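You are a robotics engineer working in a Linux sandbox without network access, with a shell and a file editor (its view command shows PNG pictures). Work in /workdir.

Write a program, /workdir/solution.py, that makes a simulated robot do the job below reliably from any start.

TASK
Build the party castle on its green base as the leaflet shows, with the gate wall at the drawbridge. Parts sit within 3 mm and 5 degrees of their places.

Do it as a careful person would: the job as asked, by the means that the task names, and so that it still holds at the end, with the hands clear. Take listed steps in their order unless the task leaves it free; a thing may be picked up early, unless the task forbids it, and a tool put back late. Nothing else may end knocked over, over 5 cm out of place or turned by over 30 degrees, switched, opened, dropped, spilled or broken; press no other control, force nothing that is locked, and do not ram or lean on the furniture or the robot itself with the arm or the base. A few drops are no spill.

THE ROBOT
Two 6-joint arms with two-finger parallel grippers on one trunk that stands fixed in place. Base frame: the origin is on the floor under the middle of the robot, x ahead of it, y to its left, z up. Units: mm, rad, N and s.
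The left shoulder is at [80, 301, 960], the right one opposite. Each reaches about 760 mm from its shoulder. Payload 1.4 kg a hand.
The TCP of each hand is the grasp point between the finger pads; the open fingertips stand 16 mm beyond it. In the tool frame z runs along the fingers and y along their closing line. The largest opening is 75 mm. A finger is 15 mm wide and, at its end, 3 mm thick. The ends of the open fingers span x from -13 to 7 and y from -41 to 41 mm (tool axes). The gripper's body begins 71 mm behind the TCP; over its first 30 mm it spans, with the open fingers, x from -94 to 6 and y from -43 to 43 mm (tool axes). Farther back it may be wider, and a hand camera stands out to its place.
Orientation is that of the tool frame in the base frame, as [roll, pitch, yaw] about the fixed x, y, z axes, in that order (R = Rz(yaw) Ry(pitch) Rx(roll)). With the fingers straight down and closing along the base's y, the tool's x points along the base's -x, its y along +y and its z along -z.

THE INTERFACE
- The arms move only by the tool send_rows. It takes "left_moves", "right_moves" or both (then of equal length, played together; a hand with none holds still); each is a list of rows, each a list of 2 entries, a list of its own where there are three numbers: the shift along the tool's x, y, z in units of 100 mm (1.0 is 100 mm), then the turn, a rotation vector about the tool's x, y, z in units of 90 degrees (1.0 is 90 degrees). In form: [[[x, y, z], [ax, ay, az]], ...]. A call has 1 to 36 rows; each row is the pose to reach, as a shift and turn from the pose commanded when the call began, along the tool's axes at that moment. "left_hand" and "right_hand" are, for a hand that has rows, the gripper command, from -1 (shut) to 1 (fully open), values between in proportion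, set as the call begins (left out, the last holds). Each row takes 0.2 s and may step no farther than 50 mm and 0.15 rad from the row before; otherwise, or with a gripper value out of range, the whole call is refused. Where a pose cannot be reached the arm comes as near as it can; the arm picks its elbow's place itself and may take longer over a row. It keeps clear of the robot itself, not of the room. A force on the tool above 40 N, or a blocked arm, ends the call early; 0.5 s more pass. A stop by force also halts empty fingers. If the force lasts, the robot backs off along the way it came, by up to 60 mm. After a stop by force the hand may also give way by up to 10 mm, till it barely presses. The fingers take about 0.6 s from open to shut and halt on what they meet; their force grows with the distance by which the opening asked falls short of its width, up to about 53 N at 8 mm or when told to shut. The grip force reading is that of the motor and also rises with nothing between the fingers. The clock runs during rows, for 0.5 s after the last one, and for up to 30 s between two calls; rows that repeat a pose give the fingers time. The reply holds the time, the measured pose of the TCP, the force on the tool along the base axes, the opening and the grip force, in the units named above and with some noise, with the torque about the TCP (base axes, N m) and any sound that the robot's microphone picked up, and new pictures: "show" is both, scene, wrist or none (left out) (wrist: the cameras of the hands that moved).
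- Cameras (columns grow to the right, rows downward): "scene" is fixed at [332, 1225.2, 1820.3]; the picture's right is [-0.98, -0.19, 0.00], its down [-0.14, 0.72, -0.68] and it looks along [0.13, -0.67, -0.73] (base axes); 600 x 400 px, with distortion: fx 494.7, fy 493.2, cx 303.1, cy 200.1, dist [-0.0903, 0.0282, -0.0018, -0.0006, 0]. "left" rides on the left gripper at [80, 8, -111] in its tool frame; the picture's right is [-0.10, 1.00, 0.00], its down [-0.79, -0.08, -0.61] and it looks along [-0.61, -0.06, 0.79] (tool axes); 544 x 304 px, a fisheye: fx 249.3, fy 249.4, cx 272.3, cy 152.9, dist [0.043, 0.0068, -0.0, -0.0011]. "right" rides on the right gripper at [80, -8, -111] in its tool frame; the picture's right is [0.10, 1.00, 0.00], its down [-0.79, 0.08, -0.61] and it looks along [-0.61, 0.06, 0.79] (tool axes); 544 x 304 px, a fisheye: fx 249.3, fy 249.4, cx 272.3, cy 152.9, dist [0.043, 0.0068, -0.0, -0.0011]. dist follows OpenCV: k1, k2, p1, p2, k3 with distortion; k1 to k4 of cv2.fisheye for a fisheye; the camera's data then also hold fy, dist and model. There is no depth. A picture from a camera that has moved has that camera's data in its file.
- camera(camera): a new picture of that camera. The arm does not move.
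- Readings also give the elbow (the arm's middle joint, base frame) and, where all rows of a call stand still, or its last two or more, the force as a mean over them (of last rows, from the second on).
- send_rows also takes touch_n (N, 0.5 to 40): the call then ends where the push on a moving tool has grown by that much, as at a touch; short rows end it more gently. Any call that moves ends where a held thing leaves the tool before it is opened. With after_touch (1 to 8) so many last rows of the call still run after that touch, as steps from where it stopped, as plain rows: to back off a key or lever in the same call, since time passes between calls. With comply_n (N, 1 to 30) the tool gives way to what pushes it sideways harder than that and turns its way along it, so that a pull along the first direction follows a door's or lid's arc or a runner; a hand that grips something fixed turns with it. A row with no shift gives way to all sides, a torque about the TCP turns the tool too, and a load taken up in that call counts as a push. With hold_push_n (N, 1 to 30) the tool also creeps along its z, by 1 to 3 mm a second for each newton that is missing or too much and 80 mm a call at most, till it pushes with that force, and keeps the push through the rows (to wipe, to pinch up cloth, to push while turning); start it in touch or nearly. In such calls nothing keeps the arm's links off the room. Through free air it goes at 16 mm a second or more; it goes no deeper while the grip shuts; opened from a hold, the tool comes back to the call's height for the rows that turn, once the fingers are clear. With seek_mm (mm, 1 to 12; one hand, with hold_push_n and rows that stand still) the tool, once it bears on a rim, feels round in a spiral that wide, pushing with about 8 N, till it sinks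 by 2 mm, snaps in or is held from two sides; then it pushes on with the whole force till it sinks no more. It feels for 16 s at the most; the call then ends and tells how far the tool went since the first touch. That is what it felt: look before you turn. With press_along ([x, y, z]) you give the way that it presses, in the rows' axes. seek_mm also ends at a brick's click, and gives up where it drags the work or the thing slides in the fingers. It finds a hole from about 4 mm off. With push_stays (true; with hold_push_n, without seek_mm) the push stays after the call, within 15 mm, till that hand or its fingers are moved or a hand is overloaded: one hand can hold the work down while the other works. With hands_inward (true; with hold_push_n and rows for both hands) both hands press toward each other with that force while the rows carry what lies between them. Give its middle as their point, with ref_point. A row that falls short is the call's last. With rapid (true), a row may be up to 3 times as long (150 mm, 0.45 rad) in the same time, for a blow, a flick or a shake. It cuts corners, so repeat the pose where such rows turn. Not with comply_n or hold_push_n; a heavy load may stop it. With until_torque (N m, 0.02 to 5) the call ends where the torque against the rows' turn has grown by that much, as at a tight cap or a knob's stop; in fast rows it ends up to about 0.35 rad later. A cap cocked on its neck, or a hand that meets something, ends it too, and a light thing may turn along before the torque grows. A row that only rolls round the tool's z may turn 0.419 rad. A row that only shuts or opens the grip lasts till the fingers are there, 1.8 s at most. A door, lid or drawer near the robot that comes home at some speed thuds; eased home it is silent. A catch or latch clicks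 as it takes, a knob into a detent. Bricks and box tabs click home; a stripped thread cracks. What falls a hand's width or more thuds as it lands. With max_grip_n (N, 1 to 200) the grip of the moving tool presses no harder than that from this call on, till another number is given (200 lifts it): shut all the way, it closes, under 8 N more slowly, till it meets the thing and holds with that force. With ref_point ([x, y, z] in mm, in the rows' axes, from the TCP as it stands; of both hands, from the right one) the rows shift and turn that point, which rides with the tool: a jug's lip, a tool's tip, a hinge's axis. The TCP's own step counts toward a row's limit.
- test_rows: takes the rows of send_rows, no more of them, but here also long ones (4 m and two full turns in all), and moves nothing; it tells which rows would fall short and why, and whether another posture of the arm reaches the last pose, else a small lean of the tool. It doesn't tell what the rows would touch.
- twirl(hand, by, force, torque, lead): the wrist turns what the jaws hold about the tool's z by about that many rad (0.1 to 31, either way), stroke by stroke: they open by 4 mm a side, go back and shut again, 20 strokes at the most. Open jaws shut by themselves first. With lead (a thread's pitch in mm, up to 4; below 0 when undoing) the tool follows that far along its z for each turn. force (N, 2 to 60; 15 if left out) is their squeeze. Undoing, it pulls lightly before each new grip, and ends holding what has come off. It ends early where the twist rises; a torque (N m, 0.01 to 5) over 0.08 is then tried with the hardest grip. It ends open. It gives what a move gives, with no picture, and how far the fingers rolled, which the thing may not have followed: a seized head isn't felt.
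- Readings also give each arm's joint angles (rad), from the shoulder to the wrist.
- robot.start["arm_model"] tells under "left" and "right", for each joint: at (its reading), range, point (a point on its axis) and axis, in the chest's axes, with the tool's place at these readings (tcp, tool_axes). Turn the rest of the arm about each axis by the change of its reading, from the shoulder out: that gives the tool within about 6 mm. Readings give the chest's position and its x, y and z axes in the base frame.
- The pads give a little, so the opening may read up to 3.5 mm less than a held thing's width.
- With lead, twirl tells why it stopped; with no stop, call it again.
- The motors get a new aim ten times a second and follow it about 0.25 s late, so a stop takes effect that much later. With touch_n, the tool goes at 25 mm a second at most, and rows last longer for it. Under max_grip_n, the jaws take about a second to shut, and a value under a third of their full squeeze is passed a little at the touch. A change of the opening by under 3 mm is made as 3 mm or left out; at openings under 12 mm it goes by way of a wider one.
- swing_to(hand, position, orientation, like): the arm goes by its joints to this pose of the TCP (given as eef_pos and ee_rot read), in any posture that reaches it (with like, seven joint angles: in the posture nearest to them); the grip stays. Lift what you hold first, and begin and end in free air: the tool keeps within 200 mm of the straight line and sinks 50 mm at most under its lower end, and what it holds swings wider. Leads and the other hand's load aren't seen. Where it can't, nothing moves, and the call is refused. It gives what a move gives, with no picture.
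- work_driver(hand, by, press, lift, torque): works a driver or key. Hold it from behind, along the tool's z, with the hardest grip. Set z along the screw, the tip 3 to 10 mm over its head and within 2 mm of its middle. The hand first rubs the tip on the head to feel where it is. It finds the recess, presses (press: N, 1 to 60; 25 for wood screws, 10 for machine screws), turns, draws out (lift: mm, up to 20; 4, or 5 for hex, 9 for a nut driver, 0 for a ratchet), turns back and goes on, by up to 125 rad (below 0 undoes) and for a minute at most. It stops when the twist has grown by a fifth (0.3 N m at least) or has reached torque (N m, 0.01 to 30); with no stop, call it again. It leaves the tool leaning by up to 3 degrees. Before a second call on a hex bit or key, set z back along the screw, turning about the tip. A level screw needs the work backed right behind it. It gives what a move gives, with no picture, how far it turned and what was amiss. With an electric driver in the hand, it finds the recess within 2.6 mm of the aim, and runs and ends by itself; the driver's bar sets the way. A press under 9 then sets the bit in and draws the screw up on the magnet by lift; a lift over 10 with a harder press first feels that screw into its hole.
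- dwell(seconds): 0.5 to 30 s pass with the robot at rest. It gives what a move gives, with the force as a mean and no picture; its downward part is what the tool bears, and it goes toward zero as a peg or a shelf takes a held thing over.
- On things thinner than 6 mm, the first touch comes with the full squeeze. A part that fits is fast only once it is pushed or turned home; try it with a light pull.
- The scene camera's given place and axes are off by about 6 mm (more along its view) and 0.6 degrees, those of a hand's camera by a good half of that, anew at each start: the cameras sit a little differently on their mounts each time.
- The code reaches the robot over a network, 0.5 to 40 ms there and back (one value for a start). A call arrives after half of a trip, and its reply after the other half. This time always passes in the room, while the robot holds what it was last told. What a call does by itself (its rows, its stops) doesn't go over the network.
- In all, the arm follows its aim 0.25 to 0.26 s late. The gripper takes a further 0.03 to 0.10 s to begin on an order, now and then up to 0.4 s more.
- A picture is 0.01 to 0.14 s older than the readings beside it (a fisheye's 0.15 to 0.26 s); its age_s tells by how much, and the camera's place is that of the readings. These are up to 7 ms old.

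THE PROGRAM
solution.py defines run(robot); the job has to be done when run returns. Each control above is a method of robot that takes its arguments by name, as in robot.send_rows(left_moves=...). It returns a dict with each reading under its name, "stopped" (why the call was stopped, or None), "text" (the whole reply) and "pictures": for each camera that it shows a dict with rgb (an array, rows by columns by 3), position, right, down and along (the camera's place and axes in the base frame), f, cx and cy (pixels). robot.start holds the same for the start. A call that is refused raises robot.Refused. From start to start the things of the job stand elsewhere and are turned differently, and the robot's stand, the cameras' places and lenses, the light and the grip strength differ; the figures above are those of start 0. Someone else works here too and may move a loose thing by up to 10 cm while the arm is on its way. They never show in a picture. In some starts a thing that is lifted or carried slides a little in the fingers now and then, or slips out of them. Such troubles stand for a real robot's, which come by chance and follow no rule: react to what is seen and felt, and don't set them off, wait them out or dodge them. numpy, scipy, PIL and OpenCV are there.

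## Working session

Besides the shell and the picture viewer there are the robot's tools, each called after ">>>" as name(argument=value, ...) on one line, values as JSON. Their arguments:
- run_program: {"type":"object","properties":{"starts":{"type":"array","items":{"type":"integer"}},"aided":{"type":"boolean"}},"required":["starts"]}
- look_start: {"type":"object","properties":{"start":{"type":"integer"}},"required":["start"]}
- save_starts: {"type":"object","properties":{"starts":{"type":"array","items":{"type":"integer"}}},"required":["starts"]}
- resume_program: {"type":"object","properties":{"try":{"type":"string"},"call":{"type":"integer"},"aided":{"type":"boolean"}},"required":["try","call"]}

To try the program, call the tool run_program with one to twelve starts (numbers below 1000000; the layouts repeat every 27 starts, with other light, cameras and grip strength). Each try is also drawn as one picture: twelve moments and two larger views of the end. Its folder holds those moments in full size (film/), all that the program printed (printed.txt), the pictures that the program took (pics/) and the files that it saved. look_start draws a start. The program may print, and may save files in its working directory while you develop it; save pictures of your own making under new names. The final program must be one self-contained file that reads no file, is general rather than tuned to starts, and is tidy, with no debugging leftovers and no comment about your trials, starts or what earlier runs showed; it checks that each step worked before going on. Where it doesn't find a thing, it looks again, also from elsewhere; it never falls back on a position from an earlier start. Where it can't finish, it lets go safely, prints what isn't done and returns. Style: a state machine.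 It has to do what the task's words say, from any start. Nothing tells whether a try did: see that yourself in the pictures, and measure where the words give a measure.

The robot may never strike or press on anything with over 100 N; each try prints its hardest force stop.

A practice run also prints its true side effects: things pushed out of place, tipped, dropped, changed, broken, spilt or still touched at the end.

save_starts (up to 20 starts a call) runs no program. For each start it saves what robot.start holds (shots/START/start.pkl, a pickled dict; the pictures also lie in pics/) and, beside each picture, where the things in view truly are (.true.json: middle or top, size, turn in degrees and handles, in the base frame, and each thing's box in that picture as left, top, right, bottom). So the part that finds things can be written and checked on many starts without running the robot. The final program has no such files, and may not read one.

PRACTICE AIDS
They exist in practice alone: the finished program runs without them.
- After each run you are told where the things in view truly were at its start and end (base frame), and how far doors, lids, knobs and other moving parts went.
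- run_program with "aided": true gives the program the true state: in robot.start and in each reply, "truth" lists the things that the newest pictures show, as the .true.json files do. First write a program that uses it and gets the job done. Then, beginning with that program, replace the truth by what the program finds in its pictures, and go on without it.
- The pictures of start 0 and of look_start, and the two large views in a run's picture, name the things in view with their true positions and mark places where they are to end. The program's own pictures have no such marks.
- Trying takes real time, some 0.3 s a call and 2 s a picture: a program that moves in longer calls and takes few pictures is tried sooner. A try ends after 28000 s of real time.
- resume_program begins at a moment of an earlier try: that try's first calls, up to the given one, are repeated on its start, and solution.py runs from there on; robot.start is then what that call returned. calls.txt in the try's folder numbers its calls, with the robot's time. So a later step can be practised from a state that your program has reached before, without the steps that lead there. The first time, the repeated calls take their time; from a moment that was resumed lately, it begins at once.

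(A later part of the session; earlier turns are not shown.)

```bash
cd /workdir && cat src/e_calibration.py src/f_space.py src/g_driver.py
```

```text
# ---------------------------------------------------------------- calibration

TABLE = 730.0
BASE_TOP = TABLE + BASE_HEIGHT
PLAY = np.array([3.2, 0, 0, 0, 0.7, 0.6]) * 1e-3  # backlash of the joints that carry no weight
GIVE = np.array([0, 0.085, 0.06, 0.06, 0.06, 0.06])  # share of a motor's strain that its gear takes up
SAG = np.array([0, 1.15, 0, 9.0, 11.0, 0]) * 1e-3  # rad for each N m


class Calibration:
    """How an arm's true joint angles differ from its readings, and where its camera sits on the hand."""

    # How large each error is likely to be: joint offsets, sag, the hand's seat on the arm, the arm's on the trunk.
    SPREAD = np.array([0.012, 0.01, 0.01, 0.05, 0.04, 0.04] + [4e-4, 1e-3, 3e-3, 3e-3]
                      + [1.0, 1.2, 1.2, 0.003, 0.008, 0.008] + [12, 5, 3, 0.003, 0.015, 0.002])

    def __init__(self, sign, mount):
        self.sign, self.mount = sign, mount
        self.set(np.zeros(len(self.SPREAD)))

    def set(self, values):
        self.values = values
        self.offsets, self.sag = values[:6], SAG + np.concatenate([[0], values[6:10], [0]])
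        self.seat = nudge(np.eye(4), values[10:16])
        self.root = nudge(frame(hub(self.sign)), values[16:]) @ frame(-hub(self.sign))

    def forward(self, joints):
        return self.root @ forward(self.sign, joints) @ self.seat

    def backward(self, tool):
        return backward(self.sign, inverse(self.root) @ tool @ inverse(self.seat))

    def leeway(self, joints):
        """How far the motors' aims would be from their limits, in rad."""
        return leeway(joints - self.offsets) - 0.03

    def bias(self, joints):
        return self.offsets + self.sag * weight_torques(self.sign, joints)

    def true_joints(self, read, strain):
        """`strain` is how far each motor's aim lies beyond its reading."""
        return read + self.bias(read) - PLAY * np.tanh(strain / 0.004) - GIVE * strain

    def camera(self, read, strain):
        return self.forward(self.true_joints(read, strain)) @ self.mount


Fix = collections.namedtuple("Fix", "calibration read strain from_base root_weight")


def base_fix(calibration, view, base, covariance):
    """What a picture tells of the camera's place over the base."""
    weight = np.linalg.inv(covariance + np.linalg.inv(spread(0.35, 0.08)))
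    return Fix(calibration, view.read, view.strain, inverse(base.pose) @ view.pose, np.linalg.cholesky(weight).T)


def calibrate(calibrations, fixes, base):
    """Finds the arms' errors and the base's place that agree best with all the fixes; returns each fix's miss."""
    size, start = len(Calibration.SPREAD), base.pose
    groups = [[fix for fix in fixes if fix.calibration is calibration] for calibration in calibrations]

    def misses(values):
        base.pose = standing(*start[:2, 3] + 30 * values[:2], BASE_TOP, yaw_of(start) + 0.2 * values[2])
        rows = []
        for calibration, own, scaled in zip(calibrations, groups, values[3:].reshape(-1, size)):
            calibration.set(scaled * Calibration.SPREAD)
            if own:
                cameras = calibration.camera(np.array([fix.read for fix in own]), np.array([fix.strain for fix in own]))
                rows += [fix.root_weight @ difference(camera, base.pose @ fix.from_base) for fix, camera in zip(own, cameras)]
        return np.concatenate(rows)

    values = np.concatenate([np.zeros(3)] + [calibration.values / Calibration.SPREAD for calibration in calibrations])
    for _ in range(5):
        miss = misses(values)
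        slope = np.array([misses(values + step) - miss for step in 1e-3 * np.eye(len(values))]).T * 1e3
        sizes = norm(miss.reshape(-1, 6))
        weighted = slope / np.repeat(1 + (sizes / max(4, 2 * np.median(sizes))) ** 2, 6)[:, None]
        values = values - np.linalg.solve(weighted.T @ slope + np.eye(len(values)), weighted.T @ miss + values)
    return norm(misses(values).reshape(-1, 6))


# ---------------------------------------------------------------- free space

ROOMY = 22.0  # the clearance that free moves keep, in mm
CRUISE = 865.0  # long moves stay above this height if they can, clear of things that have been moved unseen
LIMB_RADII = (40, 46, 42, 42)
TOUCH = 3.0  # fingertips may come so much nearer to the table and the boards than to other things
TABLE_TOP = Body(frame((0, 0, TABLE - TOUCH)), Shape([box((-500, 1500), (-1500, 1500), (-100, 0))]))
TRUNK = [Body(np.eye(4), Shape([box((-200, 172), (-436, 436), (700, 864)), box((-200, 40), (-170, 170), (700, 1250))]))] + [
    Body(frame(hub(sign)), Shape([turned([(52, -120), (52, 45)], 12)])) for sign in SIDES.values()]


def clustered(balls, size=32):
    """Splits balls (x, y, z, radius) into equally long groups of near neighbours."""
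    if len(balls) <= size:
        return [balls[np.arange(size) % len(balls)]]
    order = np.argsort(balls[:, np.ptp(balls[:, :3], axis=0).argmax()], kind="stable")
    half = size * math.ceil(len(balls) / size / 2)
    return clustered(balls[order[:half]], size) + clustered(balls[order[half:]], size)


def skin_balls(solids, spacing, radius):
    points = np.vstack([solid.skin(spacing)[0] for solid in solids])
    return np.column_stack([points, np.full(len(points), radius)])


@functools.lru_cache(maxsize=None)
def hand_balls(sign, opening):
    """The hand as groups of balls: fine at the fingertips, coarser and with more to spare farther back."""
    solids = hand_shape(opening).solids
    pieces = [(solids[i:i + 1], spacing, radius) for finger in (0, 4)
              for i, spacing, radius in ((finger, 4.5, 0), (finger + 1, 7, 1.5), (finger + 2, 10, 3), (finger + 3, 13, 4))]
    pieces += [(solids[8:], 15, 6), (wrist_shape(sign).solids[:1], 24, 9), (wrist_shape(sign).solids[1:], 14, 5)]
    return np.array([group for piece in pieces for group in clustered(skin_balls(*piece))])


@functools.lru_cache(maxsize=None)
def part_balls(shape):
    return np.array(clustered(skin_balls([Solid(shape.corners)], 9, 0)))


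class Space:
    """Tells how far a hand, what it holds and its arm are from a set of bodies."""

    def __init__(self, arm, bodies, opening, load=None):
        """`load` is the held part as a body in the tool frame."""
        self.arm, self.bodies = arm, bodies
        self.balls = hand_balls(arm.sign, 3 * math.ceil(min(opening, FULL_OPENING) / 3))
        if load:
            held = part_balls(load.shape).copy()
            held[..., :3] = apply(load.pose, held[..., :3])
            self.balls = np.vstack([self.balls, held])
        self.centres = (self.balls[..., :3].min(1) + self.balls[..., :3].max(1)) / 2
        self.radii = (norm(self.balls[..., :3] - self.centres[:, None]) + self.balls[..., 3]).max(1)

    def hand_clearance(self, tools, bodies, most):
        """The least distance of the hand from some bodies for each of some tool poses, up to `most`."""
        least = np.full(len(tools), most, float)
        centres = self.centres @ tools[:, :3, :3].transpose(0, 2, 1) + tools[:, None, :3, 3]
        low, high = centres.min(1) - self.radii.max() - most, centres.max(1) + self.radii.max() + most
        for body in bodies:
            corners = body.corners
            near = np.flatnonzero((low < corners.max(0)).all(1) & (high > corners.min(0)).all(1) & (least > -10))
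            if not len(near):
                continue
            rough = body.distance(centres[near].reshape(-1, 3)).reshape(len(near), -1) - self.radii
            poses, groups = np.nonzero(rough < least[near, None])
            if len(poses):
                poses, balls = near[poses], self.balls[groups]
                points = balls[..., :3] @ tools[poses, :3, :3].transpose(0, 2, 1) + tools[poses, None, :3, 3]
                np.minimum.at(least, poses, (body.distance(points.reshape(-1, 3)).reshape(len(poses), -1) - balls[..., 3]).min(1))
        return least

    def clearance(self, postures, most=ROOMY):
        """The same for postures, with the forearm too; the hand keeps off the robot's own body as the readings have it."""
        postures = np.asarray(postures)
        calibration = self.arm.calibration
        tools, places = links(self.arm.sign, postures - calibration.offsets)
        least = np.minimum(self.hand_clearance(calibration.forward(postures), self.bodies, most), self.hand_clearance(tools, TRUNK, most))
        shoulder, elbow, pitch, roll, motor = np.moveaxis(places, 1, 0)
        beads = np.stack([elbow + (pitch - elbow) * share for share in np.linspace(0, 1, 8)] + [(pitch + roll) / 2, motor], 1)
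        low, high = beads.min((0, 1)) - LIMB_RADII[1] - most, beads.max((0, 1)) + LIMB_RADII[1] + most
        for body in self.bodies:
            corners = body.corners
            if (low < corners.max(0)).all() and (high > corners.min(0)).all():
                distances = body.distance(beads.reshape(-1, 3)).reshape(len(beads), -1)
                least = np.minimum(least, distances.min(1) - LIMB_RADII[1])
        centres = self.centres @ tools[:, :3, :3].transpose(0, 2, 1) + (tools[:, :3, 3] - shoulder)[:, None]
        upper = (elbow - shoulder)[:, None]
        shares = np.clip((centres * upper).sum(2) / UPPER_ARM ** 2, 0, 1)
        return np.minimum(least, (norm(centres - shares[..., None] * upper) - self.radii).min(1) - LIMB_RADII[0] - 5)


def travel(sign, postures):
    """How far the hand has gone at each posture of a path, in mm, with turns counted by the hand's far end."""
    tools = forward(sign, postures)
    cosines = ((tools[1:, :3, :3] * tools[:-1, :3, :3]).sum((1, 2)) - 1) / 2
    steps = np.maximum(norm(np.diff(tools[:, :3, 3], axis=0)), 330 * np.arccos(np.clip(cosines, -1, 1)))
    return np.concatenate([[0], np.cumsum(steps + 1e-9)])


def filled(sign, postures, spacing):
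    """A path through the postures in even steps of the joints."""
    path = [postures[0]]
    for start, end in itertools.pairwise(postures):
        count = math.ceil(travel(sign, np.linspace(start, end, 5))[-1] / spacing)
        path += list(np.linspace(start, end, count + 1)[1:])


def stride(postures, start):
    """A rough measure of the way from `start` to each posture, in mm."""
    return norm((postures - start) * [450, 450, 350, 280, 250, 250])


def route(space, start, goal, chance):
    """A path between two postures and its clearances, or None; it may begin and end close to things.
    Ways with room for a part that has slid in the fingers are tried first."""
    sign, calibration = space.arm.sign, space.arm.calibration
    first, last = space.clearance([start, goal], 2 * ROOMY)
    limits = (np.min([start, goal, LOWEST + calibration.offsets + 0.03], 0), np.max([start, goal, HIGHEST + calibration.offsets - 0.03], 0))

    def raised(posture, height):
        return posture - np.array([0, 1.0, 0.25, -0.6, 0, 0]) * height / 450

    def drawn_in(posture):
        return np.concatenate([posture[:1], space.arm.parked[1:4], posture[4:]])

    ends = calibration.forward(np.array([start, goal]))
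    lowest = (space.centres @ ends[:, 2, :3].T + ends[:, 2, 3] - space.radii[:, None]).min(0)
    wanted = np.maximum(CRUISE - lowest, 0) * (norm(ends[0, :2, 3] - ends[1, :2, 3]) > 120)
    heights = sorted(itertools.product((0, 45, 100, 170), repeat=2), key=lambda pair: abs(pair - 1.15 * wanted).sum())
    detours = [[raised(start, up), raised(goal, down)] for up, down in heights]
    tries = [(vias, 2 * ROOMY, 0.3) for vias in detours]
    detours += [[raised(start, up), drawn_in(start), drawn_in(goal), raised(goal, up)] for up in (60, 150)]
    detours += [[via + chance.normal(0, 0.05 + k % 250 / 600, 6) for via in detours[chance.integers(1, len(detours))]]
                for k in range(750)]
    tries += [(vias, np.interp(k, (250, 750), (ROOMY, ROOMY / 2)), 0.12) for k, vias in enumerate(detours)]
    for vias, room, slope in tries:
        path = filled(sign, [start, *np.clip(vias, *limits), goal], 14)
        gone = travel(sign, path)
        needed = np.minimum(room, np.minimum(first + slope * gone, last + slope * (gone[-1] - gone))) - 1.5
        if (space.clearance(path[2::5], room) >= needed[2::5]).all() if len(path) > 2 else True:
            clearances = space.clearance(path, 2 * ROOMY)
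            if (clearances >= needed).all():
                return path, clearances
    return None


def lookouts(arm, target, nearest, farthest, chance, count=4000):
    """Random postures that have a point in clear view above the fingers, and the camera's place in each."""
    mount = arm.calibration.mount
    bearing = math.atan2(*(target - hub(arm.sign))[1::-1])
    axes = tool_axes(bearing + chance.uniform(-2, 2, count), chance.uniform(-45, 65, count) * DEG)
    axes = axes @ turns(0, chance.uniform(-0.5, 0.5, count))
    spots = unit(np.column_stack([chance.uniform(-0.55, 0.55, count), chance.uniform(-0.45, -0.1, count), np.ones(count)]))
    eyes = target - (axes @ mount[:3, :3] @ spots[..., None])[..., 0] * chance.uniform(nearest, farthest, (count, 1))
    tools = np.tile(np.eye(4), (count, 1, 1))
    tools[:, :3, :3], tools[:, :3, 3] = axes, eyes - axes @ mount[:3, 3]
    postures = arm.calibration.backward(tools)
    kept = (arm.calibration.leeway(postures) > 0.08) & (eyes[:, 2] > target[2])
    return postures[kept], eyes[kept]


# ---------------------------------------------------------------- driving an arm

DRAG = np.array([7.5, 21.0, 15.0, 13.0, 11.5, 11.5]) * 1e-3  # how far a moving joint trails its aim
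DROOP = np.array([0.0, 3.0, 4.0, 0.0, 0.0, 0.0]) * 1e-3  # how far it hangs beyond its aim in the mean
SWING = np.array([9.5, 0.0, 17.0, -17.0, 17.0, 15.0]) * 1e-3  # the size of the swings that shake a joint loose
SCATTER = np.array([1.8, 0.0, 3.5, 2.0, 1.3, 1.4]) * 1e-3  # how far from its aim a shaken joint comes to rest
SHOULDER, WIND = np.eye(6)[1], 0.026  # the joint that lowers the hand, and the lead with which it just moves
ROW_LIMIT, ROW_SHIFT, ROW_TURN = 36, 48.0, 0.14


class Trouble(Exception):
    """A step did not work, and things may no longer be where they were."""


class Arm:
    """One arm with its gripper and camera. Postures are true joint angles unless they are named `read` or `aim`."""

    def __init__(self, robot, side):
        self.robot, self.side, self.sign = robot, side, SIDES[side]
        self.note(robot.start)
        self.aim = self.read
        self.adrift = True  # whether the robot may be commanded to another pose than that of the aim
        self.picture = robot.start["pictures"][side]
        self.casts = [colour_cast(self.picture)]
        self.given_mount = inverse(forward(self.sign, self.read)) @ camera_pose(self.picture)
        self.calibration = Calibration(self.sign, self.given_mount)
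        self.parked = backward(self.sign, frame((250, 390 * self.sign, 1020), tool_axes(0.4 * self.sign, 0.1)))
        self.other = None  # the other arm
        self.load = None  # the part in the fingers
        self.hold = self.first_hold = None  # its pose in the tool frame, now and when it was taken
        self.release = None  # the opening at which to let it go

    def note(self, reply):
        axes = Rotation.from_euler("xyz", reply[self.side + "_ee_rot"]).as_matrix()
        self.read = backward(self.sign, frame(reply[self.side + "_eef_pos"], axes))
        self.opening = min(max(reply[self.side + "_grip_width"], 0.0), FULL_OPENING)
        self.force = np.array(reply[self.side + "_contact_force"])

    @property
    def strain(self):
        return np.clip(self.aim - self.read, -2.5 * DRAG, 2.5 * DRAG)

    @property
    def joints(self):
        return self.calibration.true_joints(self.read, self.strain)

    @property
    def tool(self):
        return self.calibration.forward(self.joints)

    def bodies(self, joints=None, opening=None):
        """The arm as it stands, or as it would in another posture, for what it obstructs and hides."""
        joints = self.joints if joints is None else joints
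        tool = self.calibration.forward(joints)
        places = apply(self.calibration.root, links(self.sign, joints)[1])
        return [Body(tool, hand_shape(round(self.opening if opening is None else opening))), Body(tool, wrist_shape(self.sign)),
                *(limb(start, end, radius) for start, end, radius in zip(places, places[1:], LIMB_RADII))]

    def synchronise(self):
        """Makes the pose that the robot is commanded to known, by commanding the one it stands at."""
        tool = forward(self.sign, self.read)
        with contextlib.suppress(self.robot.Refused):
            reply = self.robot.swing_to(hand=self.side, position=tool[:3, 3].tolist(),
                                        orientation=Rotation.from_matrix(tool[:3, :3]).as_euler("xyz").tolist())
            self.aim, self.adrift = self.read, bool(reply["stopped"])
            self.note(reply)

    def send(self, aims, opening=None, **options):
        """Plays motor aims as rows, filling in more where a step is too long."""
        rows, last = [], self.aim
        for aim in aims:
            step = difference(forward(self.sign, aim), forward(self.sign, last))
            count = math.ceil(max(1.0, 1.04 * norm(step[:3]) / ROW_SHIFT, 1.04 * norm(step[3:]) / ROW_TURN))
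            rows += [last + (aim - last) * (k + 1) / count for k in range(count)]
            last = aim
        if opening is not None:
            options[self.side + "_hand"] = float(np.clip(2 * opening / FULL_OPENING - 1, -1, 1))
        for first in range(0, len(rows), ROW_LIMIT):
            batch = np.array(rows[first:first + ROW_LIMIT])
            steps = inverse(forward(self.sign, self.aim)) @ forward(self.sign, batch)
            moves = [[(step[:3, 3] / 100).tolist(), (rotvec(step[:3, :3]) / (math.pi / 2)).tolist()] for step in steps]
            reply = self.robot.send_rows(**{self.side + "_moves": moves}, **options)
            self.note(reply)
            fault = reply["stopped"] or next((line for line in reply["text"].splitlines() if "out of reach" in line), None)
            self.aim = self.read if fault else batch[-1]
            if self.load:
                self.load.pose = self.tool @ self.hold
            if fault:
                self.adrift = True
                raise Trouble(fault)

    def aim_for(self, joints, way=0.0):
        """The motor aims that bring the joints to these angles when they come moving in this way (-1 to 1 each)."""
        return joints - self.calibration.bias(joints) - DROOP + DRAG * way

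    def follow(self, path, pace):
        """Goes along a path at `pace` mm a row (one value, or one for each posture), leading each joint by its drag."""
        gone = travel(self.sign, path)
        pace = np.minimum(pace, 12 + 0.9 * np.minimum(gone, gone[-1] - gone))
        times = np.concatenate([[0], np.cumsum(np.diff(gone) * 2 / (pace[1:] + pace[:-1]))])
        moments = np.linspace(0, times[-1], math.ceil(times[-1]) + 1)
        rows = np.stack([np.interp(moments, times, angles) for angles in path.T], -1)
        ways = np.clip(np.diff(rows, axis=0) / 6e-4, -1, 1)
        aims = list(self.aim_for(rows[1:], ways))
        self.send(aims + aims[-1:] * 2 + [self.aim_for(rows[-1], 0.6 * ways[-1])])

    def within_reach(self, tool, count=17):
        """Tool poses on the straight way to a pose and their postures, as far along it as the arm can get."""
        start, step = self.tool, difference(tool, self.tool)
        tools = np.array([nudge(start, step * share) for share in np.linspace(0, 1, count)])
        postures = np.vstack([self.joints, self.calibration.backward(tools[1:])])
        leeways = self.calibration.leeway(postures)
        reached = np.cumprod(leeways > min(-0.1, leeways[0] - 0.01)).sum()
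        return tools[:reached], postures[:reached]

    def line(self, tool, pace):
        """Takes the tool straight to a pose."""
        path = self.within_reach(tool, 9)[1]
        if len(path) < 9:
            raise Trouble("a straight move is out of reach")
        self.follow(path, pace)

    def trim(self, tool):
        """Edges the joints that are off toward a pose nearby."""
        goal = self.calibration.backward(tool)
        for _ in range(6):
            miss = np.nan_to_num(goal - self.joints)
            off, way = abs(miss) > [0.0022, 0.002, 0.0025, 0.004, 0.005, 0.01], np.sign(miss)
            if not off.any():
                break
            lead = np.maximum(way * (self.aim + DROOP - self.read), 0.6 * DRAG) + np.clip(0.8 * abs(miss), 0.003, 0.015)
            aim = np.where(off, self.read - DROOP + way * np.minimum(lead, 2.5 * DRAG), self.aim)
            self.send([(self.aim + aim) / 2, aim, aim])

    def shake_to(self, joints):
        """Comes to a posture from above, with the other joints swinging ever less about it, so that they end unstrained."""
        centre = self.aim_for(joints)
        leads = [-0.03 - WIND] * 3 + list(np.linspace(WIND - 0.03, WIND, 7))
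        self.send([centre + SWING * size * (-1) ** (k + 1) + SHOULDER * lead
                   for k, (size, lead) in enumerate(zip(np.linspace(2.4, 0.5, 10), leads))]
                  + [centre + SHOULDER * WIND, centre + SHOULDER * WIND / 2])

    def shake(self, centre, chosen):
        """Shakes only the chosen joints to new aims; friction holds the others."""
        centre = np.where(chosen, centre, self.aim)
        self.send([centre + SWING * chosen * size * (-1) ** (k + 1) for k, size in enumerate(np.linspace(1.9, 0.6, 16))]
                  + [centre] * 2)

    def dip(self, angle):
        """Lowers the hand by the shoulder alone, and presses a little if it doesn't get there."""
        goal, start = self.read[1] + angle, self.aim + SHOULDER * (self.read - DROOP - self.aim)
        self.send([start + SHOULDER * (WIND + angle * share) for share in (0.25, 0.5, 0.75, 1, 1)])
        for _ in range(3):
            if goal - self.read[1] > 0.0025:
                self.send([self.aim + SHOULDER * min(goal - self.read[1], 0.008)] * 2)

    def slopes(self):
        """How the held part's pose changes with each joint's angle."""
        poses = self.calibration.forward(self.joints + 1e-4 * np.vstack([np.zeros(6), np.eye(6)])) @ self.hold
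        return np.array([difference(pose, poses[0]) for pose in poses[1:]]).T * 1e4

    def dipped(self, height):
        """The angle of the dip that brings the held part to a height, and the part's pose then."""
        angle, rate, back = 0.0, self.slopes()[2, 1], inverse(self.tool) @ self.load.pose
        for _ in range(4):
            pose = self.calibration.forward(self.joints + SHOULDER * angle) @ back
            angle += (height - pose[2, 3]) / rate
        return angle, pose

    def grip(self, opening, rows=4, **options):
        self.send([self.aim] * rows, opening, **options)

    def gripper(self):
        """The hand as its own camera has it."""
        return Body(inverse(self.calibration.mount), hand_shape(round(self.opening)))

    def camera(self, joints):
        return Camera(self.picture, self.calibration.forward(joints) @ self.calibration.mount, self.gripper(), TRUNK)

    def look(self):
        self.picture = self.robot.camera(camera=self.side)["pictures"][self.side]
        if self.picture["along"][2] < -0.3:  # in a level view the table's glow tints the gripper
            self.casts.append(colour_cast(self.picture))
        view = View(self.picture, self.calibration.camera(self.read, self.strain), self.gripper(), TRUNK + self.other.bodies(),
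                    np.median(self.casts, 0))
        view.arm, view.read, view.strain = self, self.read, self.strain
        return view


def finest_step(slopes, miss, play):
    """Which of the light joints to shake, and by how much, so that the least is left of a miss when the shoulder has dipped.
    Each joint that is shaken adds its scatter. None if they can't make up for the miss."""
    plans = []
    for swing, pitch, roll, twist in list(itertools.product((False, True), repeat=4))[1:]:
        chosen = np.array([swing, False, False, pitch, roll, twist])
        used = slopes * (chosen + SHOULDER)
        step = np.linalg.solve(used.T @ used + 4 * np.eye(6), -used.T @ miss)
        left = used @ step + miss
        plans.append((left @ left + ((used * SCATTER) ** 2).sum(), abs(left).max(), chosen, step * chosen))
    usable = [plan for plan in plans if plan[1] < 0.75 * play and abs(plan[3]).max() < 0.04]
    return min(usable, key=lambda plan: plan[0])[2:] if usable else (None, None)
```

```bash
cd /workdir && cat src/y_workshop.py
```

```text
# ---------------------------------------------------------------- the robot at its table

KIT = collections.Counter(slot.kind for step in STEPS for slot in step)
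LOW = Body(np.eye(4), Shape([box((170, 1500), (-1500, 1500), (600, 852))]))  # where things not yet seen may stand
FAR = Body(np.eye(4), Shape([box((560, 1500), (-1500, 1500), (600, 1500))]))
ASIDE = Body(np.eye(4), Shape([box((-500, 250), (690, 1500), (600, 1090))]))  # where a chair may stand before the table
# The wall behind the table and the furniture beyond its right end, in the frame of the rack.
BEYOND = Shape([box((450, 1500), (-1500, 1500), (-100, 800)), box((170, 1500), (-1500, -242), (-100, 800))])
SURVEY = [(260, 300), (260, 560), (440, 600), (450, 330), (640, 590), (650, 360), (560, 470), (330, 440),
          (270, -180), (280, -400), (460, -420), (460, -200), (650, -350), (620, -160), (370, -300)]
FAINT = 0.45  # the least share of its edges that a thing has to show to count as found
CAMERA_DOUBT = spread(3, 0.7)
HOLD_DOUBT, SLIDE_DOUBT = spread([1.5, 0.3, 1.5], [0.6, 2.5, 0.6]), spread([3, 0.5, 3], [1.2, 5, 1.2])
FLAG_HOLD_DOUBT = spread([1.5, 0.8, 1.5], [1.0, 2.5, 2.0])  # a flag can turn on its pole between the pads
IN_PLACE = spread([0.5, 0.5, 0.3], [0.6, 0.6, 1.5])
FLAG_LEAN = frame(Z * FLAG_DEPTH / 2) @ turn(Y, 3.4 * DEG) @ frame(-Z * FLAG_DEPTH / 2)  # its pennant tips it in its hole


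def turned_weight(weight, pose):
    """A weight matrix given along a pose's axes, along the outer axes."""
    axes = np.kron(np.eye(2), pose[:3, :3])
    return axes @ weight @ axes.T


class Workshop:
    """Both arms, what is known of the things round them, and the moves and looks that every step is made of."""

    def __init__(self, robot):
        self.arms = [Arm(robot, side) for side in SIDES]
        self.arms[0].other, self.arms[1].other = self.arms[::-1]
        self.chance = np.random.default_rng(0)
        self.base = None
        self.parts = []
        self.placed = {}  # the part in each slot that is filled
        self.fixtures = []
        self.fences = [LOW, FAR, ASIDE]

    # ---- what is where

    def things(self):
        held = [arm.load for arm in self.arms]
        return [thing for thing in [self.base, *self.parts] if thing and thing not in held]

    def free_arms(self):
        return [arm for arm in self.arms if not arm.load]

    def loose(self):
        return [part for part in self.things()[1:] if part not in self.placed.values()]

    def missing(self):
        return KIT - collections.Counter(part.kind for part in self.parts)

    def obstacles(self, without=None):
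        lowered = [Body(shifted(fixture.pose, -Z * TOUCH), fixture.shape) for fixture in self.fixtures]
        return [TABLE_TOP, *self.fences, *lowered, *(thing for thing in self.things() if thing is not without)]

    def fence_in(self):
        """Fences off the room round the table, as what has been found on it shows where that stands."""
        fixtures = {fixture.kind: fixture.pose for fixture in self.fixtures}
        edge = min(body.corners[:, 1].min() for body in self.things() + self.fixtures)
        front = min(body.corners[:, 0].min() for body in [self.base, *self.fixtures]) - 80
        rack = fixtures.get("rack", standing(390, edge + 215, TABLE))
        self.fences = [Body(standing(*rack[:3, 3], wrap(yaw_of(rack), math.pi)), BEYOND), Body(frame(X * (front - 250)), ASIDE.shape)]
        if "leaflet" not in fixtures:
            self.fences.append(Body(frame(X * 120), FAR.shape))

    def ground(self, points, margin=0.0):
        """The height of the table, board or base under each point; with a margin, points near an edge count as beyond it."""
        heights = np.full(len(points), TABLE)
        for body in [self.base, *(fixture for fixture in self.fixtures if fixture.kind in HOLDERS)]:
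            half = body.shape.solids[0].corners.max(0)[:2]
            inside = (abs(apply(inverse(body.pose), points)[:, :2]) < half - margin).all(1)
            heights[inside] = BASE_TOP if body is self.base else TABLE + BOARD_HEIGHT
        return heights

    def straighten(self, part):
        """Takes the small errors out of a loose part's pose that show in how it rests."""
        axes, doubt = ((part.pose @ inverse(FLAG_LEAN))[:3, :3], 12) if part.kind == "flag" else (part.pose[:3, :3], 5)
        nearest = axes[:, abs(axes[2]).argmax()] * np.sign(axes[2, abs(axes[2]).argmax()])
        if nearest[2] > math.cos(doubt * DEG):
            middle = np.mean(LOOKS[part.kind].corners, 0)
            part.pose = nudge(part.pose @ frame(middle), np.concatenate([np.zeros(3), cross(nearest, Z)])) @ frame(-middle)
        corners = part.corners
        part.pose = shifted(part.pose, Z * np.clip((self.ground(corners, 5) - corners[:, 2]).max(), 0, 6))

    def seat(self, slot):
        """Where a part has to go, as the parts that are to hold it stand."""
        pose = self.base.pose @ slot.pose
        if not slot.supports:
            return pose
        mouth, spots, moved = pose[:3, 3] + Z * slot.depth, [], []
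        for support in slot.supports:
            due = self.base.pose @ support.pose
            spots.append(mouth + 0.73 * (due[:3, 3] - mouth) * [1, 1, 0])
            moved.append(apply(self.placed[support].pose @ inverse(due), spots[-1]))
        twist = cross(unit(spots[-1] - spots[0]), unit(moved[-1] - moved[0])) * Z
        return nudge(pose, np.concatenate([np.mean(moved, 0) - np.mean(spots, 0), twist]))

    def blocked(self, slot, part):
        """Whether another loose part is in a part's way into a slot."""
        skin = apply(self.seat(slot), part_balls(part.shape)[..., :3].reshape(-1, 3))
        return any(other.distance(skin + Z * rise).min() < 0 for other in self.loose() if other is not part for rise in (0, slot.depth))

    def free_rests(self, part):
        """Poses in which a part could be set down on flat, free spots, the roomiest spot first."""
        grid = np.array(list(itertools.product(np.arange(200.0, 640, 15), np.arange(-480.0, 640, 15), [TABLE])))
        outline = ConvexHull(np.vstack([body.corners for body in self.fixtures + self.things()])[:, :2]).equations
        grid = grid[(grid[:, :2] @ outline[:, :2].T + outline[:, 2]).max(1) < -40]
        grid[:, 2] = self.ground(grid)
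        flat = np.all([self.ground(grid + offset) == grid[:, 2] for offset in circle(42, 0, 12)], 0)
        grid = grid[flat & (grid[:, 2] < BASE_TOP)]
        room = np.min([body.distance(grid + Z * 16) for body in self.things() + self.fences if body is not part]
                      + [np.where(height > 12, np.inf, height) for height in (body.distance(grid + Z * 16) + 6 for body in self.fixtures)], 0)
        merit = np.minimum(room, 110) - 0.25 * np.min([abs(norm((grid - hub(sign))[:, :2]) - 390) for sign in SIDES.values()], 0)
        merit[room < 48] = -np.inf
        while len(grid) and np.isfinite(merit.max()):
            spot = grid[merit.argmax()]
            merit[norm(grid - spot) < 60] = -np.inf
            rests = [resting(part.kind, lean) for lean, _ in HANDLING[part.kind].rests]
            poses = [standing(*spot, yaw * DEG) @ shifted(rest, -apply(rest, part.shape.centre) * [1, 1, 0])
                     for rest, (_, yaw) in zip(rests, HANDLING[part.kind].rests)]
            skin = part_balls(part.shape)[..., :3].reshape(-1, 3)
            yield [pose for pose in poses if min(body.distance(apply(pose, skin) + Z * 10).min()
                                                 for body in self.obstacles(part)) > 9]

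    # ---- moving

    def space(self, arm, more=()):
        """Everything that an arm has to keep clear of as things stand."""
        other = arm.other.bodies() + ([arm.other.load] if arm.other.load else [])
        return Space(arm, [*self.obstacles(), *other, *more], arm.opening, arm.load and Body(arm.hold, arm.load.shape))

    def try_move(self, arm, posture):
        """Takes an arm to a posture, if that is within its reach and there is a free way."""
        if arm.calibration.leeway(posture) < -0.1:
            return False
        if arm.adrift:
            arm.synchronise()
        found = route(self.space(arm), arm.joints, posture, self.chance)
        if found:
            arm.follow(found[0], np.clip(10 + found[1], 14, 44))
            arm.adrift |= (abs(arm.aim - arm.read) > 3 * DRAG).any()
        return bool(found)

    def move(self, arm, posture):
        if not self.try_move(arm, posture):
            raise Trouble(f"no free way for the {arm.side} arm")

    def rise(self, arm):
        """Lifts a hand straight up, as far as it needs to come free with what it holds."""
        tools, postures = arm.within_reach(shifted(arm.tool, Z * 128))
        best = self.space(arm).clearance(postures, 9.0).argmax()
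        if best:
            arm.line(tools[best], 12)

    def back_off(self, arm):
        """Draws the fingers away from a part, half upward and half back; at the limit of its reach, in the way that is left."""
        tool = arm.tool
        goals = [backed_off(tool, BACK_OFF), shifted(tool, Z * BACK_OFF), tool @ frame(-Z * BACK_OFF)]
        tools = max((arm.within_reach(goal)[0] for goal in goals), key=lambda tools: min(len(tools), 10))
        if len(tools) > 1:
            arm.line(tools[-1], 14)

    def park(self, arm):
        """Takes an arm to its place at the side; if it is hemmed in, the other arm gives way first."""
        if stride(arm.parked, arm.joints) > 30:
            if not self.try_move(arm, arm.parked):
                self.rise(arm)
                self.try_move(arm.other, arm.other.parked)
                self.move(arm, arm.parked)
            arm.synchronise()

    # ---- looking

    def vantages(self, arm, points, distances, cost, more=()):
        """Free postures that have the points in the picture, in the order of cost(postures, eyes)."""
        postures, eyes = lookouts(arm, np.mean(points, 0), *distances, self.chance)
        space, order, room = self.space(arm, more), np.argsort(cost(postures, eyes)), ROOMY + 20 * bool(more)
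        for first in range(0, len(order), 40):
            batch = postures[order[first:first + 40]]
            for posture in batch[space.clearance(batch, room) >= room]:
                if arm.camera(posture).unhidden(points, () if more else arm.other.bodies()).mean() > 0.85:
                    yield posture

    def look_from(self, arm, postures):
        """A picture from the first of some postures that the arm can get to, in a list; or an empty list."""
        for posture in itertools.islice(postures, 3):
            if self.try_move(arm, posture):
                return [arm.look()]
        return []

    def look_down(self, arm, spot, radius, distances):
        """A picture of a spot from as steeply above as the arm conveniently can."""
        return self.look_from(arm, self.vantages(arm, np.add(circle(radius, 0, 8), spot), distances, lambda postures, eyes: (
            0.25 * stride(postures, arm.joints) + 400 * np.arccos(unit(eyes - spot)[:, 2]))))

    def find_base(self):
        for (x, y), arm in itertools.product([(440, 55), (520, 150), (360, -50), (400, 200), (520, -80)], self.free_arms()):
            views = self.look_down(arm, (x, y, BASE_TOP), 150, (400, 470))
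            pose = spot_base(views[0]) if views else None
            self.park(arm)
            if pose is not None:
                return pose
        return None

    def base_views(self, arm, count):
        """Pictures of the base and what stands on it, from postures as unlike one another as can be."""
        taken, views = [arm.joints], []
        top = max(thing.corners[:, 2].max() for thing in [self.base, *self.placed.values()]) - BASE_TOP
        rim = apply(self.base.pose, circle(90, 0.3 * top, 8) + circle(90, top, 8))
        for _ in range(count):
            views += self.look_from(arm, self.vantages(arm, rim, np.add((170, 380), top / 2), lambda postures, eyes: (
                0.2 * stride(postures, taken[-1]) - np.min([stride(postures, earlier) for earlier in taken], 0))))
            taken.append(arm.joints)
        self.park(arm)
        return views

    def flag_views(self, arm, flag):
        """Pictures slantwise onto either face of a flag's pennant, which show best where that points."""
        middle, views = apply(flag.pose, (14, 0, FLAG_HEIGHT - 14)), []

        def awkwardness(side, postures, eyes):
            ahead, aside, up = (unit(eyes - middle) @ flag.pose[:3, :3]).T
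            return 0.1 * stride(postures, arm.joints) + 600 * abs(aside - side / 2) + 200 * np.maximum(0, -ahead) - 100 * up

        self.park(arm.other)
        for side in (-1, 1):
            views += self.look_from(arm, self.vantages(arm, np.add(circle(45, 0, 8), middle), (170, 270),
                                                       functools.partial(awkwardness, side)))
        return views

    def calibrate(self):
        """Finds where each camera sits from its view of the fingers, and each arm's errors from views of the base.
        Returns the pictures, if enough of them agree."""
        views = []
        for arm in self.arms:
            own = self.base_views(arm, 12)
            first, fingers = own[0], Body(np.eye(4), hand_shape(round(arm.opening)))
            screens = first.screens
            for view in own:
                view.pose, view.screens, view.gripper = arm.given_mount, [], Body(frame((0, 0, -1000)), fingers.shape)
            fit(own[:8], [fingers], [Belief(first, spread(3, 0.35))]
                + [Belief(view, spread(0.001, 0.001), np.eye(4), first) for view in own[1:8]], reaches=(12, 8, 4, 2, 1.5))
            arm.calibration.mount = first.pose
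            for view in own:
                view.screens, view.gripper = screens, arm.gripper()
            views += own
        for reaches in ((25, 15, 8, 4, 2, 1.5), (12, 8, 4, 2, 1.5), (8, 4, 2, 1.5)):
            fixes = []
            for view in views:
                view.pose = view.arm.calibration.camera(view.read, view.strain)
                sightings, covariances = fit([view], [self.base], [Belief(view, spread(15, 4))], reaches=reaches)
                count, share = agreement(sightings, self.base)
                if count > 150 and share > 0.7:
                    fixes.append(base_fix(view.arm.calibration, view, self.base, covariances[view]))
            if not fixes:
                return []
            misses = calibrate([arm.calibration for arm in self.arms], fixes, self.base)
        for view in views:
            view.pose = view.arm.calibration.camera(view.read, view.strain)
        agreed = [sum(miss < 8 for fix, miss in zip(fixes, misses) if fix.calibration is arm.calibration) for arm in self.arms]
        return views if min(agreed) >= 7 else []

    def survey(self, spots):
        """Pictures of spots on the table, each by the arm on its side."""
        views = []
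        for arm in self.arms:
            own = [(x, y, TABLE + 40) for x, y in spots if (y - 40) * arm.sign > 0]
            if own:
                self.park(arm.other)
                arm.grip(0, 1, max_grip_n=10)
            for spot in own:
                views += self.look_down(arm, spot, 80, (270, 400))
        return views

    def recognise(self, views):
        """Adds the parts and fixtures that are not yet known and that the pictures show: first the parts that show clearly."""
        kinds = ("leaflet", "gate", "rack", "wall", "blue roof", "purple roof", "tower", "flag", "stand")
        for least, kind in itertools.product((0.62, FAINT), kinds):
            known = self.things() + self.fixtures
            if kind in FIXTURES and not any(fixture.kind == kind for fixture in self.fixtures):
                self.fixtures += search(kind, 1, views, known, FAINT)
            elif self.missing()[kind]:
                self.parts += search(kind, self.missing()[kind], views, known, least)
        for part in self.loose():
            self.straighten(part)

    def confirm(self, thing, views, belief, reaches=(16, 10, 5, 2.5, 1.5), least=0.3):
        """Fits a thing to pictures, as the last of them has it. It keeps its pose if it is not there, or (None) if
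        they can't tell."""
        before, earlier = thing.pose, [copy.copy(view) for view in views[:-1]]
        beliefs = [belief] + [Belief(view, spread(1.5, 0.3)) for view in earlier]
        sightings = fit(earlier + views[-1:], [thing], beliefs, self.things() + self.fixtures, reaches)[0]
        verdict = shown(sightings[-1:], thing, least)
        if not verdict:
            thing.pose = before
        return verdict

    def best_fit(self, part, starts, views, weight, enough):
        """Puts a part where it fits the pictures best: where it is thought to be, or else near one of some other poses.
        Returns the share of its edges that are found there; the search ends where that is `enough`."""
        fits, expected = [], part.pose
        for part.pose in [expected, *starts]:
            sightings = fit(views, [part], [Belief(part, weight)], self.things(), (8, 4, 2, 1.5))[0]
            count, total = sum(each.agreeing() for each in sightings), sum(len(each.points) for each in sightings)
            surprise = 10 * bool(fits) + np.minimum(20, norm(difference(part.pose, expected).reshape(2, 3)) / (1, DEG)).sum()
            fits.append((1.8 * count - 0.8 * total - surprise, part.pose, count / max(1, total)))
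            if agreement(sightings[-1:], part)[1] > enough:
                break
        _, part.pose, share = max(fits, key=lambda entry: entry[0])
        return share

    def find_slide(self, arm, views):
        """Looks for the held part wherever it may have slid to since it was taken."""
        tool = arm.load.pose @ inverse(arm.hold)
        closing, pads = tool[:3, 1], tool @ frame(Z * 6)
        starts = [shifted(pads @ turn(Y, angle * DEG) @ frame(-Z * 6) @ arm.first_hold, distance * (closing * closing[2] - Z))
                  for angle in (0, -10, 10, -20, 20) for distance in (0, 7, -7, 14, 21, 28, 35, 42)]
        self.best_fit(arm.load, starts, views, turned_weight(SLIDE_DOUBT, tool), 0.72)

    def find_twist(self, slot, flag, views):
        """Looks for a flag in its roof whichever way its pennant may point, and notes how it stands."""
        seat = self.seat(slot)
        flag.pose, *starts = (standing(*seat[:3, 3], yaw_of(flag.pose) + angle * DEG) @ FLAG_LEAN
                              for angle in sorted(range(-180, 180, 12), key=abs))
        share = self.best_fit(flag, starts, views, spread(0.7, [1.5, 1.5, 6]), 0.85)
        flag.stance = inverse(self.base.pose) @ flag.pose
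        return share

    def gone(self, view):
        """The loose things that a picture should show and doesn't."""
        absent = []
        for part in self.loose() + [self.base] * (not self.placed):
            pose, middle = part.pose, np.mean(LOOKS[part.kind].corners, 0)
            if norm(part.centre - view.pose[:3, 3]) < 420 and view.shows(part.corners).mean() > 0.6:
                verdict = self.confirm(part, [view], Belief(part, spread(5, 4)))
                if verdict is False or norm(apply(part.pose, middle) - apply(pose, middle)) > 14:
                    absent.append(part)
                part.pose = pose
        return absent

    def castle_beliefs(self, views):
        """What is known of the cameras, the base and the parts on it before they are fitted to pictures."""
        base = self.base
        return ([Belief(view, CAMERA_DOUBT) for view in views] + [Belief(base, spread([2, 2, 0.05], [0.05, 0.05, 0.7]))]
                + [Belief(part, IN_PLACE, part.stance, base) for part in self.placed.values()])

    def fit_castle(self, views, part=None, belief=None):
        """Fits the cameras and the castle to pictures, and then a part too if its belief is given; returns the sightings."""
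        built, beliefs = [self.base, *self.placed.values()], self.castle_beliefs(views)
        others = [*self.things(), *self.fixtures, *([part] if part else [])]
        if belief:
            return fit(views, built + [part], beliefs + [belief], others, (6, 3, 2, 1.5))[0]
        return fit(views, built, beliefs, others, (16, 8, 4, 2))[0]

    def check_castle(self, views, part=None):
        """Fits the cameras and the castle to pictures; returns the pieces of it that they should show and don't."""
        sightings = self.fit_castle(views, part)
        unsure = [(slot, flag) for slot, flag in self.placed.items() if slot in FLAGS and shown(sightings, flag) is False]
        for slot, flag in unsure:
            self.find_twist(slot, flag, views)
        if unsure:
            sightings = self.fit_castle(views, part)
        return [body for body in [self.base, *self.placed.values()] if shown(sightings, body) is False]
```

```bash
cd /workdir && sed -n 1,290p src/z_builder.py
```

```text
# ---------------------------------------------------------------- the job, state by state

MOST_STEPS, MOST_TROUBLES = 500, 40
MOST_TWIST = 2.4 * DEG  # how far a pennant may point off its way
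MOST_TURNS, TURN_STEP = 12, 25 * DEG  # how often it is turned back, and how far at a time
MOST_POSTS = 3  # how many places the watching camera tries before it makes do with a poor view


class Builder(Workshop):
    """The state machine: each state does one step, checks it, and returns the next state.

    prepare > take_stock > choose > approach > grasp > carry > post_observer > line_up > push_home > check_place > choose ...
    A part that can't be put in as it can be taken goes by way of set_down. Doubt about the castle leads to inspect, and any
    trouble to recover. In the end each flag goes through check_flag, and through reach_flag > turn_flag till it points its way.
    """

    def __init__(self, robot):
        super().__init__(robot)
        self.setbacks = (Trouble, robot.Refused, ValueError)  # the last comes of readings that make no sense
        self.troubles = 0
        self.failures = collections.Counter()  # how often each thing that was tried has gone wrong
        self.calibrated = False
        self.searching = True  # whether parts have to be looked for
        self.doubtful = False  # whether the castle has to be looked over
        self.clues = []  # where parts were last seen that are no longer there
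        self.unchecked = []  # the slots whose flags have not yet been seen to point their way
        self.views, self.posts = [], []
        self.slot = self.part = self.take = self.rest = self.origin = self.change = self.excess = None

    @property
    def arm(self):
        return self.take.arm

    @property
    def twist(self):
        """How far the flag in hand points off the way that the leaflet shows."""
        return yaw_of(self.part.stance)

    def run(self, state):
        for _ in range(MOST_STEPS):
            try:
                state = state()
            except self.setbacks as trouble:
                print(f"{state.__name__}: {trouble}")
                self.troubles += 1
                state = self.recover
            if state is None or self.troubles >= MOST_TROUBLES:
                break
        self.finish()

    # ---- getting to know the table

    def prepare(self):
        for arm in self.arms:
            arm.synchronise()
            arm.grip(FULL_OPENING, 1)
        for arm in self.arms:
            self.park(arm)
        pose = self.find_base()
        if pose is None:
            raise Trouble("the base is not to be seen")
        self.base = Thing("base", pose)
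        self.views = self.calibrate()
        if not self.views:
            raise Trouble("the pictures of the base don't agree")
        self.calibrated = True
        return self.take_stock

    def take_stock(self):
        """Looks for the parts that are missing: near where they were last seen, then all over the table."""
        self.fences.append(LOW)
        rounds = [[spot + offset[:2] for spot in self.clues for offset in ring]
                  for ring in ([(0, 0), (40, 40)], circle(110, 0, 5))] * bool(self.clues)
        for spots in rounds + [SURVEY, np.add(SURVEY, (45, -50))]:
            self.views += self.survey(spots)
            self.recognise(self.views)
            if not self.missing():
                break
        self.fence_in()
        self.views, self.clues, self.searching = [], [], False
        return self.choose

    def forget(self, things):
        """Notes that things are not where they were thought to be."""
        parts = [part for part in self.parts if part in things]
        self.parts = [part for part in self.parts if part not in parts]
        self.placed = {slot: part for slot, part in self.placed.items() if part not in parts}
        self.views, self.clues = [], self.clues + [part.centre[:2] for part in parts]
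        self.searching |= bool(parts)
        self.doubtful |= self.base in things
        return self.choose

    def inspect(self):
        """Looks the castle over from several sides; what is not in its place has to be found and put in again."""
        for arm in self.arms:
            self.park(arm)
        views = [view for arm in self.free_arms() for view in self.base_views(arm, 4 // len(self.free_arms()))]
        absent = self.check_castle(views)
        if self.base in absent:
            pose = self.find_base()
            if pose is None:
                raise Trouble("the base is not to be seen")
            change = pose @ inverse(self.base.pose)
            for thing in [self.base, *self.placed.values()]:
                thing.pose = change @ thing.pose
            return self.inspect
        self.forget(absent)
        self.doubtful, self.unchecked = False, list(FLAGS)
        return self.choose

    # ---- planning

    def open_slots(self):
        """The empty slots of the first step of the leaflet that has any."""
        return next(filter(None, ([slot for slot in step if slot not in self.placed] for step in STEPS)), [])

    def choose(self):
        """Picks the next slot, the part for it and the way to take that."""
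        if self.doubtful:
            return self.inspect
        if self.take and self.arm.load:
            return self.carry if self.rest is None else self.set_down
        if self.searching:
            return self.take_stock
        slots = self.open_slots()
        if not slots:
            return self.check_flag if self.unchecked else None
        picks = {part: self.ways_to_take(part) for part in self.loose() if any(slot.kind == part.kind for slot in slots)}
        now, later = {}, {}
        for slot in slots:
            others = [Thing(other.kind, self.base.pose @ other.pose) for other in slots if other is not slot]
            now[slot], later[slot] = (put_options(self.arms, self.obstacles() + more, slot.kind, slot_ways(self.base, slot))
                                      for more in ([], others))
        pairs = [(slot, part) for slot in slots for part in picks if part.kind == slot.kind and not self.blocked(slot, part)]
        for self.slot, self.part in ranked_jobs(*({(slot, part): rough_cost(picks[part], puts[slot]) for slot, part in pairs}
                                                  for puts in (now, later))):
            plan = (*cheapest(picks[self.part], now[self.slot]), None)
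            if plan[0] > HANDLING[self.part.kind].regrasp + 4:
                plan = min(plan, self.staging(picks[self.part], now[self.slot]), key=lambda each: each[0])
            cost, self.take, self.rest = plan
            if np.isfinite(cost):
                return self.approach
        if self.failures[tuple(slots)] < 2:
            self.failures[tuple(slots)] += 1
            self.searching = True
            return self.forget(picks)
        return None

    def ways_to_take(self, part):
        options = pick_options(self.arms, self.obstacles(part), list(self.placed.values()), part, self.lift_for(part))
        for key, take in options.details.items():
            options.costs[key] += 6 * self.failures[part, take.arm, id(take.grasp)]
        return options

    def lift_for(self, part):
        """How far a part has to rise to be free: more if it is stuck in the castle."""
        inside = (abs(apply(inverse(self.base.pose), part.centre)[:2]) < 100).all()
        return max(LIFT, BASE_TOP + TOWER_TOP + HOVER - part.pose[2, 3]) if inside and part.kind in ("wall", "gate") else LIFT

    def staging(self, pick, put):
        """The best plan by way of up to three set-downs: its cost, the first take and the first pose to set the part down in."""
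        best, poses, stages, regrasp = (np.inf, None, None), [], [], pick.handling.regrasp
        if np.isfinite(pick.costs.min() + put.costs.min()):
            for more in filter(None, itertools.islice(self.free_rests(self.part), 20)):
                poses += more
                stages += [put_options(self.arms, self.obstacles(self.part), self.part.kind, [Way(pose, [LIFT], 0.0)]) for pose in more]
                costs = np.array([(stage.costs + pick.handling.costs).ravel() for stage in stages])
                hops = np.array([regrasp + (own + costs).min(1) for own in costs])
                onward = np.array([cheapest(stage, put)[0] for stage in stages])
                for _ in range(2):
                    onward = np.minimum(onward, (hops + onward).min(1))
                firsts = [cheapest(pick, stage) for stage in stages]
                best = min(((first + regrasp + rest, take, pose) for (first, take), rest, pose in zip(firsts, onward, poses)),
                           key=lambda plan: plan[0])
                if best[0] < 2 * regrasp:
                    break
        return best

    # ---- taking a part

    def approach(self):
        """Looks at the part and its neighbours from above, before the hand goes down among them."""
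        arm, part = self.arm, self.part
        part.pose = self.take.pose
        self.park(arm.other)
        near = arm.calibration.backward(backed_off(part.pose @ self.take.tool, BACK_OFF))
        self.views = self.look_from(arm, self.vantages(arm, np.add(circle(65, 0, 8), part.centre), (210, 330),
                                                       lambda postures, eyes: stride(postures, near) - eyes[:, 2], [LOW]))
        absent = self.gone(self.views[0]) if self.views else []
        if absent:
            return self.forget(absent)
        arm.grip(self.take.opening, 3)
        return self.grasp

    def grasp(self):
        """Brings the fingers round the part, looking on the way, shuts them and lifts it."""
        arm, part, take = self.arm, self.part, self.take
        self.failures[part, arm, id(take.grasp)] += 1
        level = abs(part.pose[2, :3]).max() > 0.9999 and part.kind != "flag"
        belief = Belief(part, spread([5, 5, 2], [0.7 if level else 4] * 2 + [0.1 if "roof" in part.kind else 4]))
        planned, doubts = self.berth(), self.failures[part.kind]
        if self.views:
            self.confirm(part, self.views, belief)
        self.move(arm, arm.calibration.backward(backed_off(part.pose @ take.tool, BACK_OFF)))
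        for distance, pace in ((20, 16), (0, 9)):
            self.views.append(arm.look())
            if self.confirm(part, self.views, belief, (10, 5, 2.5, 1.5), 0.58 if doubts < 2 else 0.3) is False and doubts < 4:
                self.failures[part.kind] += 1
                self.back_off(arm)
                return self.forget([part])
            if self.berth() < min(planned - 4, 8):
                self.back_off(arm)
                return self.choose
            arm.line(backed_off(part.pose @ take.tool, distance), pace)
        self.confirm(part, self.views + [arm.look()], belief, (6, 3, 1.5))
        if norm(difference(arm.tool, part.pose @ take.tool)[:3]) > 2.0:
            arm.trim(part.pose @ take.tool)
        self.views = []
        wedged = take.skew > RACK_PLAY and part.kind in ("wall", "gate")
        arm.grip(0, 7, max_grip_n=HANDLING[part.kind].force)
        if not wedged and not self.holding():
            arm.grip(0, 5)
            if not self.holding():
                raise Trouble(f"the fingers stop at {arm.opening:.1f} mm on the {part.kind}")
        arm.load, arm.release, self.origin = part, min(take.opening, take.grasp.width + 18), arm.tool
        arm.hold = arm.first_hold = squared(inverse(arm.tool) @ part.pose, take.grasp)
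        lifted = shifted(self.origin, Z * take.lift)
        arm.line(lifted, 12)
        if wedged:  # the rack tips up with the wall at first, and lets go as that is drawn on
            arm.line(shifted(lifted, (15 + 2 * take.skew / DEG) * part.pose[:3, 2]), 8)
        arm.grip(0, 3)
        self.check_hold()
        self.failures[part, arm, id(take.grasp)] -= 1
        self.failures[part.kind] = 0
        return self.choose

    def berth(self):
        """How far the hand will keep from the castle, as the part is now seen to lie."""
        return berth(self.arm, list(self.placed.values()), (self.part.pose @ self.take.tool)[None], self.take.opening)[0]

    def holding(self):
        return -3.6 < self.arm.opening - self.take.grasp.width < 1.0

    def check_hold(self):
        """Makes sure that the part is in the fingers; a tower shows the hand's own camera how it sits there."""
        arm, part = self.arm, self.part
        if not self.holding():
            raise Trouble(f"the {part.kind} is not held as it should be")
        if part.kind == "tower":
            self.find_slide(arm, [arm.look()])
            arm.hold = inverse(arm.tool) @ part.pose

    # ---- putting it down to take it anew

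    def set_down(self):
        """Puts the held part down as planned, or else on any free spot, or else back where it was taken."""
        arm, part = self.arm, self.part
        self.park(arm.other)
        planned = [] if self.rest is None else [[self.rest]]
        ways = (best_way(arm, self.obstacles(), [Way(pose, [LIFT], 0.0) for pose in poses])
                for poses in itertools.chain(planned, self.free_rests(part)) if poses)
        way = next(filter(None, ways), None)
        if way:
            self.move(arm, arm.calibration.backward(shifted(way.pose, Z * LIFT) @ inverse(arm.hold)))
            self.check_hold()
            rest, tool = way.pose, way.pose @ inverse(arm.hold)
        else:
            self.failures[part, arm, id(self.take.grasp)] += 1
            rest, tool = self.origin @ arm.first_hold, self.origin
            self.move(arm, arm.calibration.backward(shifted(tool, Z * self.take.lift)))
        arm.line(shifted(tool, -Z * 5), 9)
        self.let_go()
        part.pose = rest
        if self.confirm(part, [arm.look()], Belief(part, spread(4, 3))) is False:
            return self.forget([part])
        self.straighten(part)
        return self.choose

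    def let_go(self):
        arm = self.arm
        arm.load = None
        arm.grip(arm.release, 4)
        self.back_off(arm)

    # ---- putting it in its place

    def carry(self):
        """Brings the part over its slot, high enough to be clear even if it has slid down in the fingers."""
```

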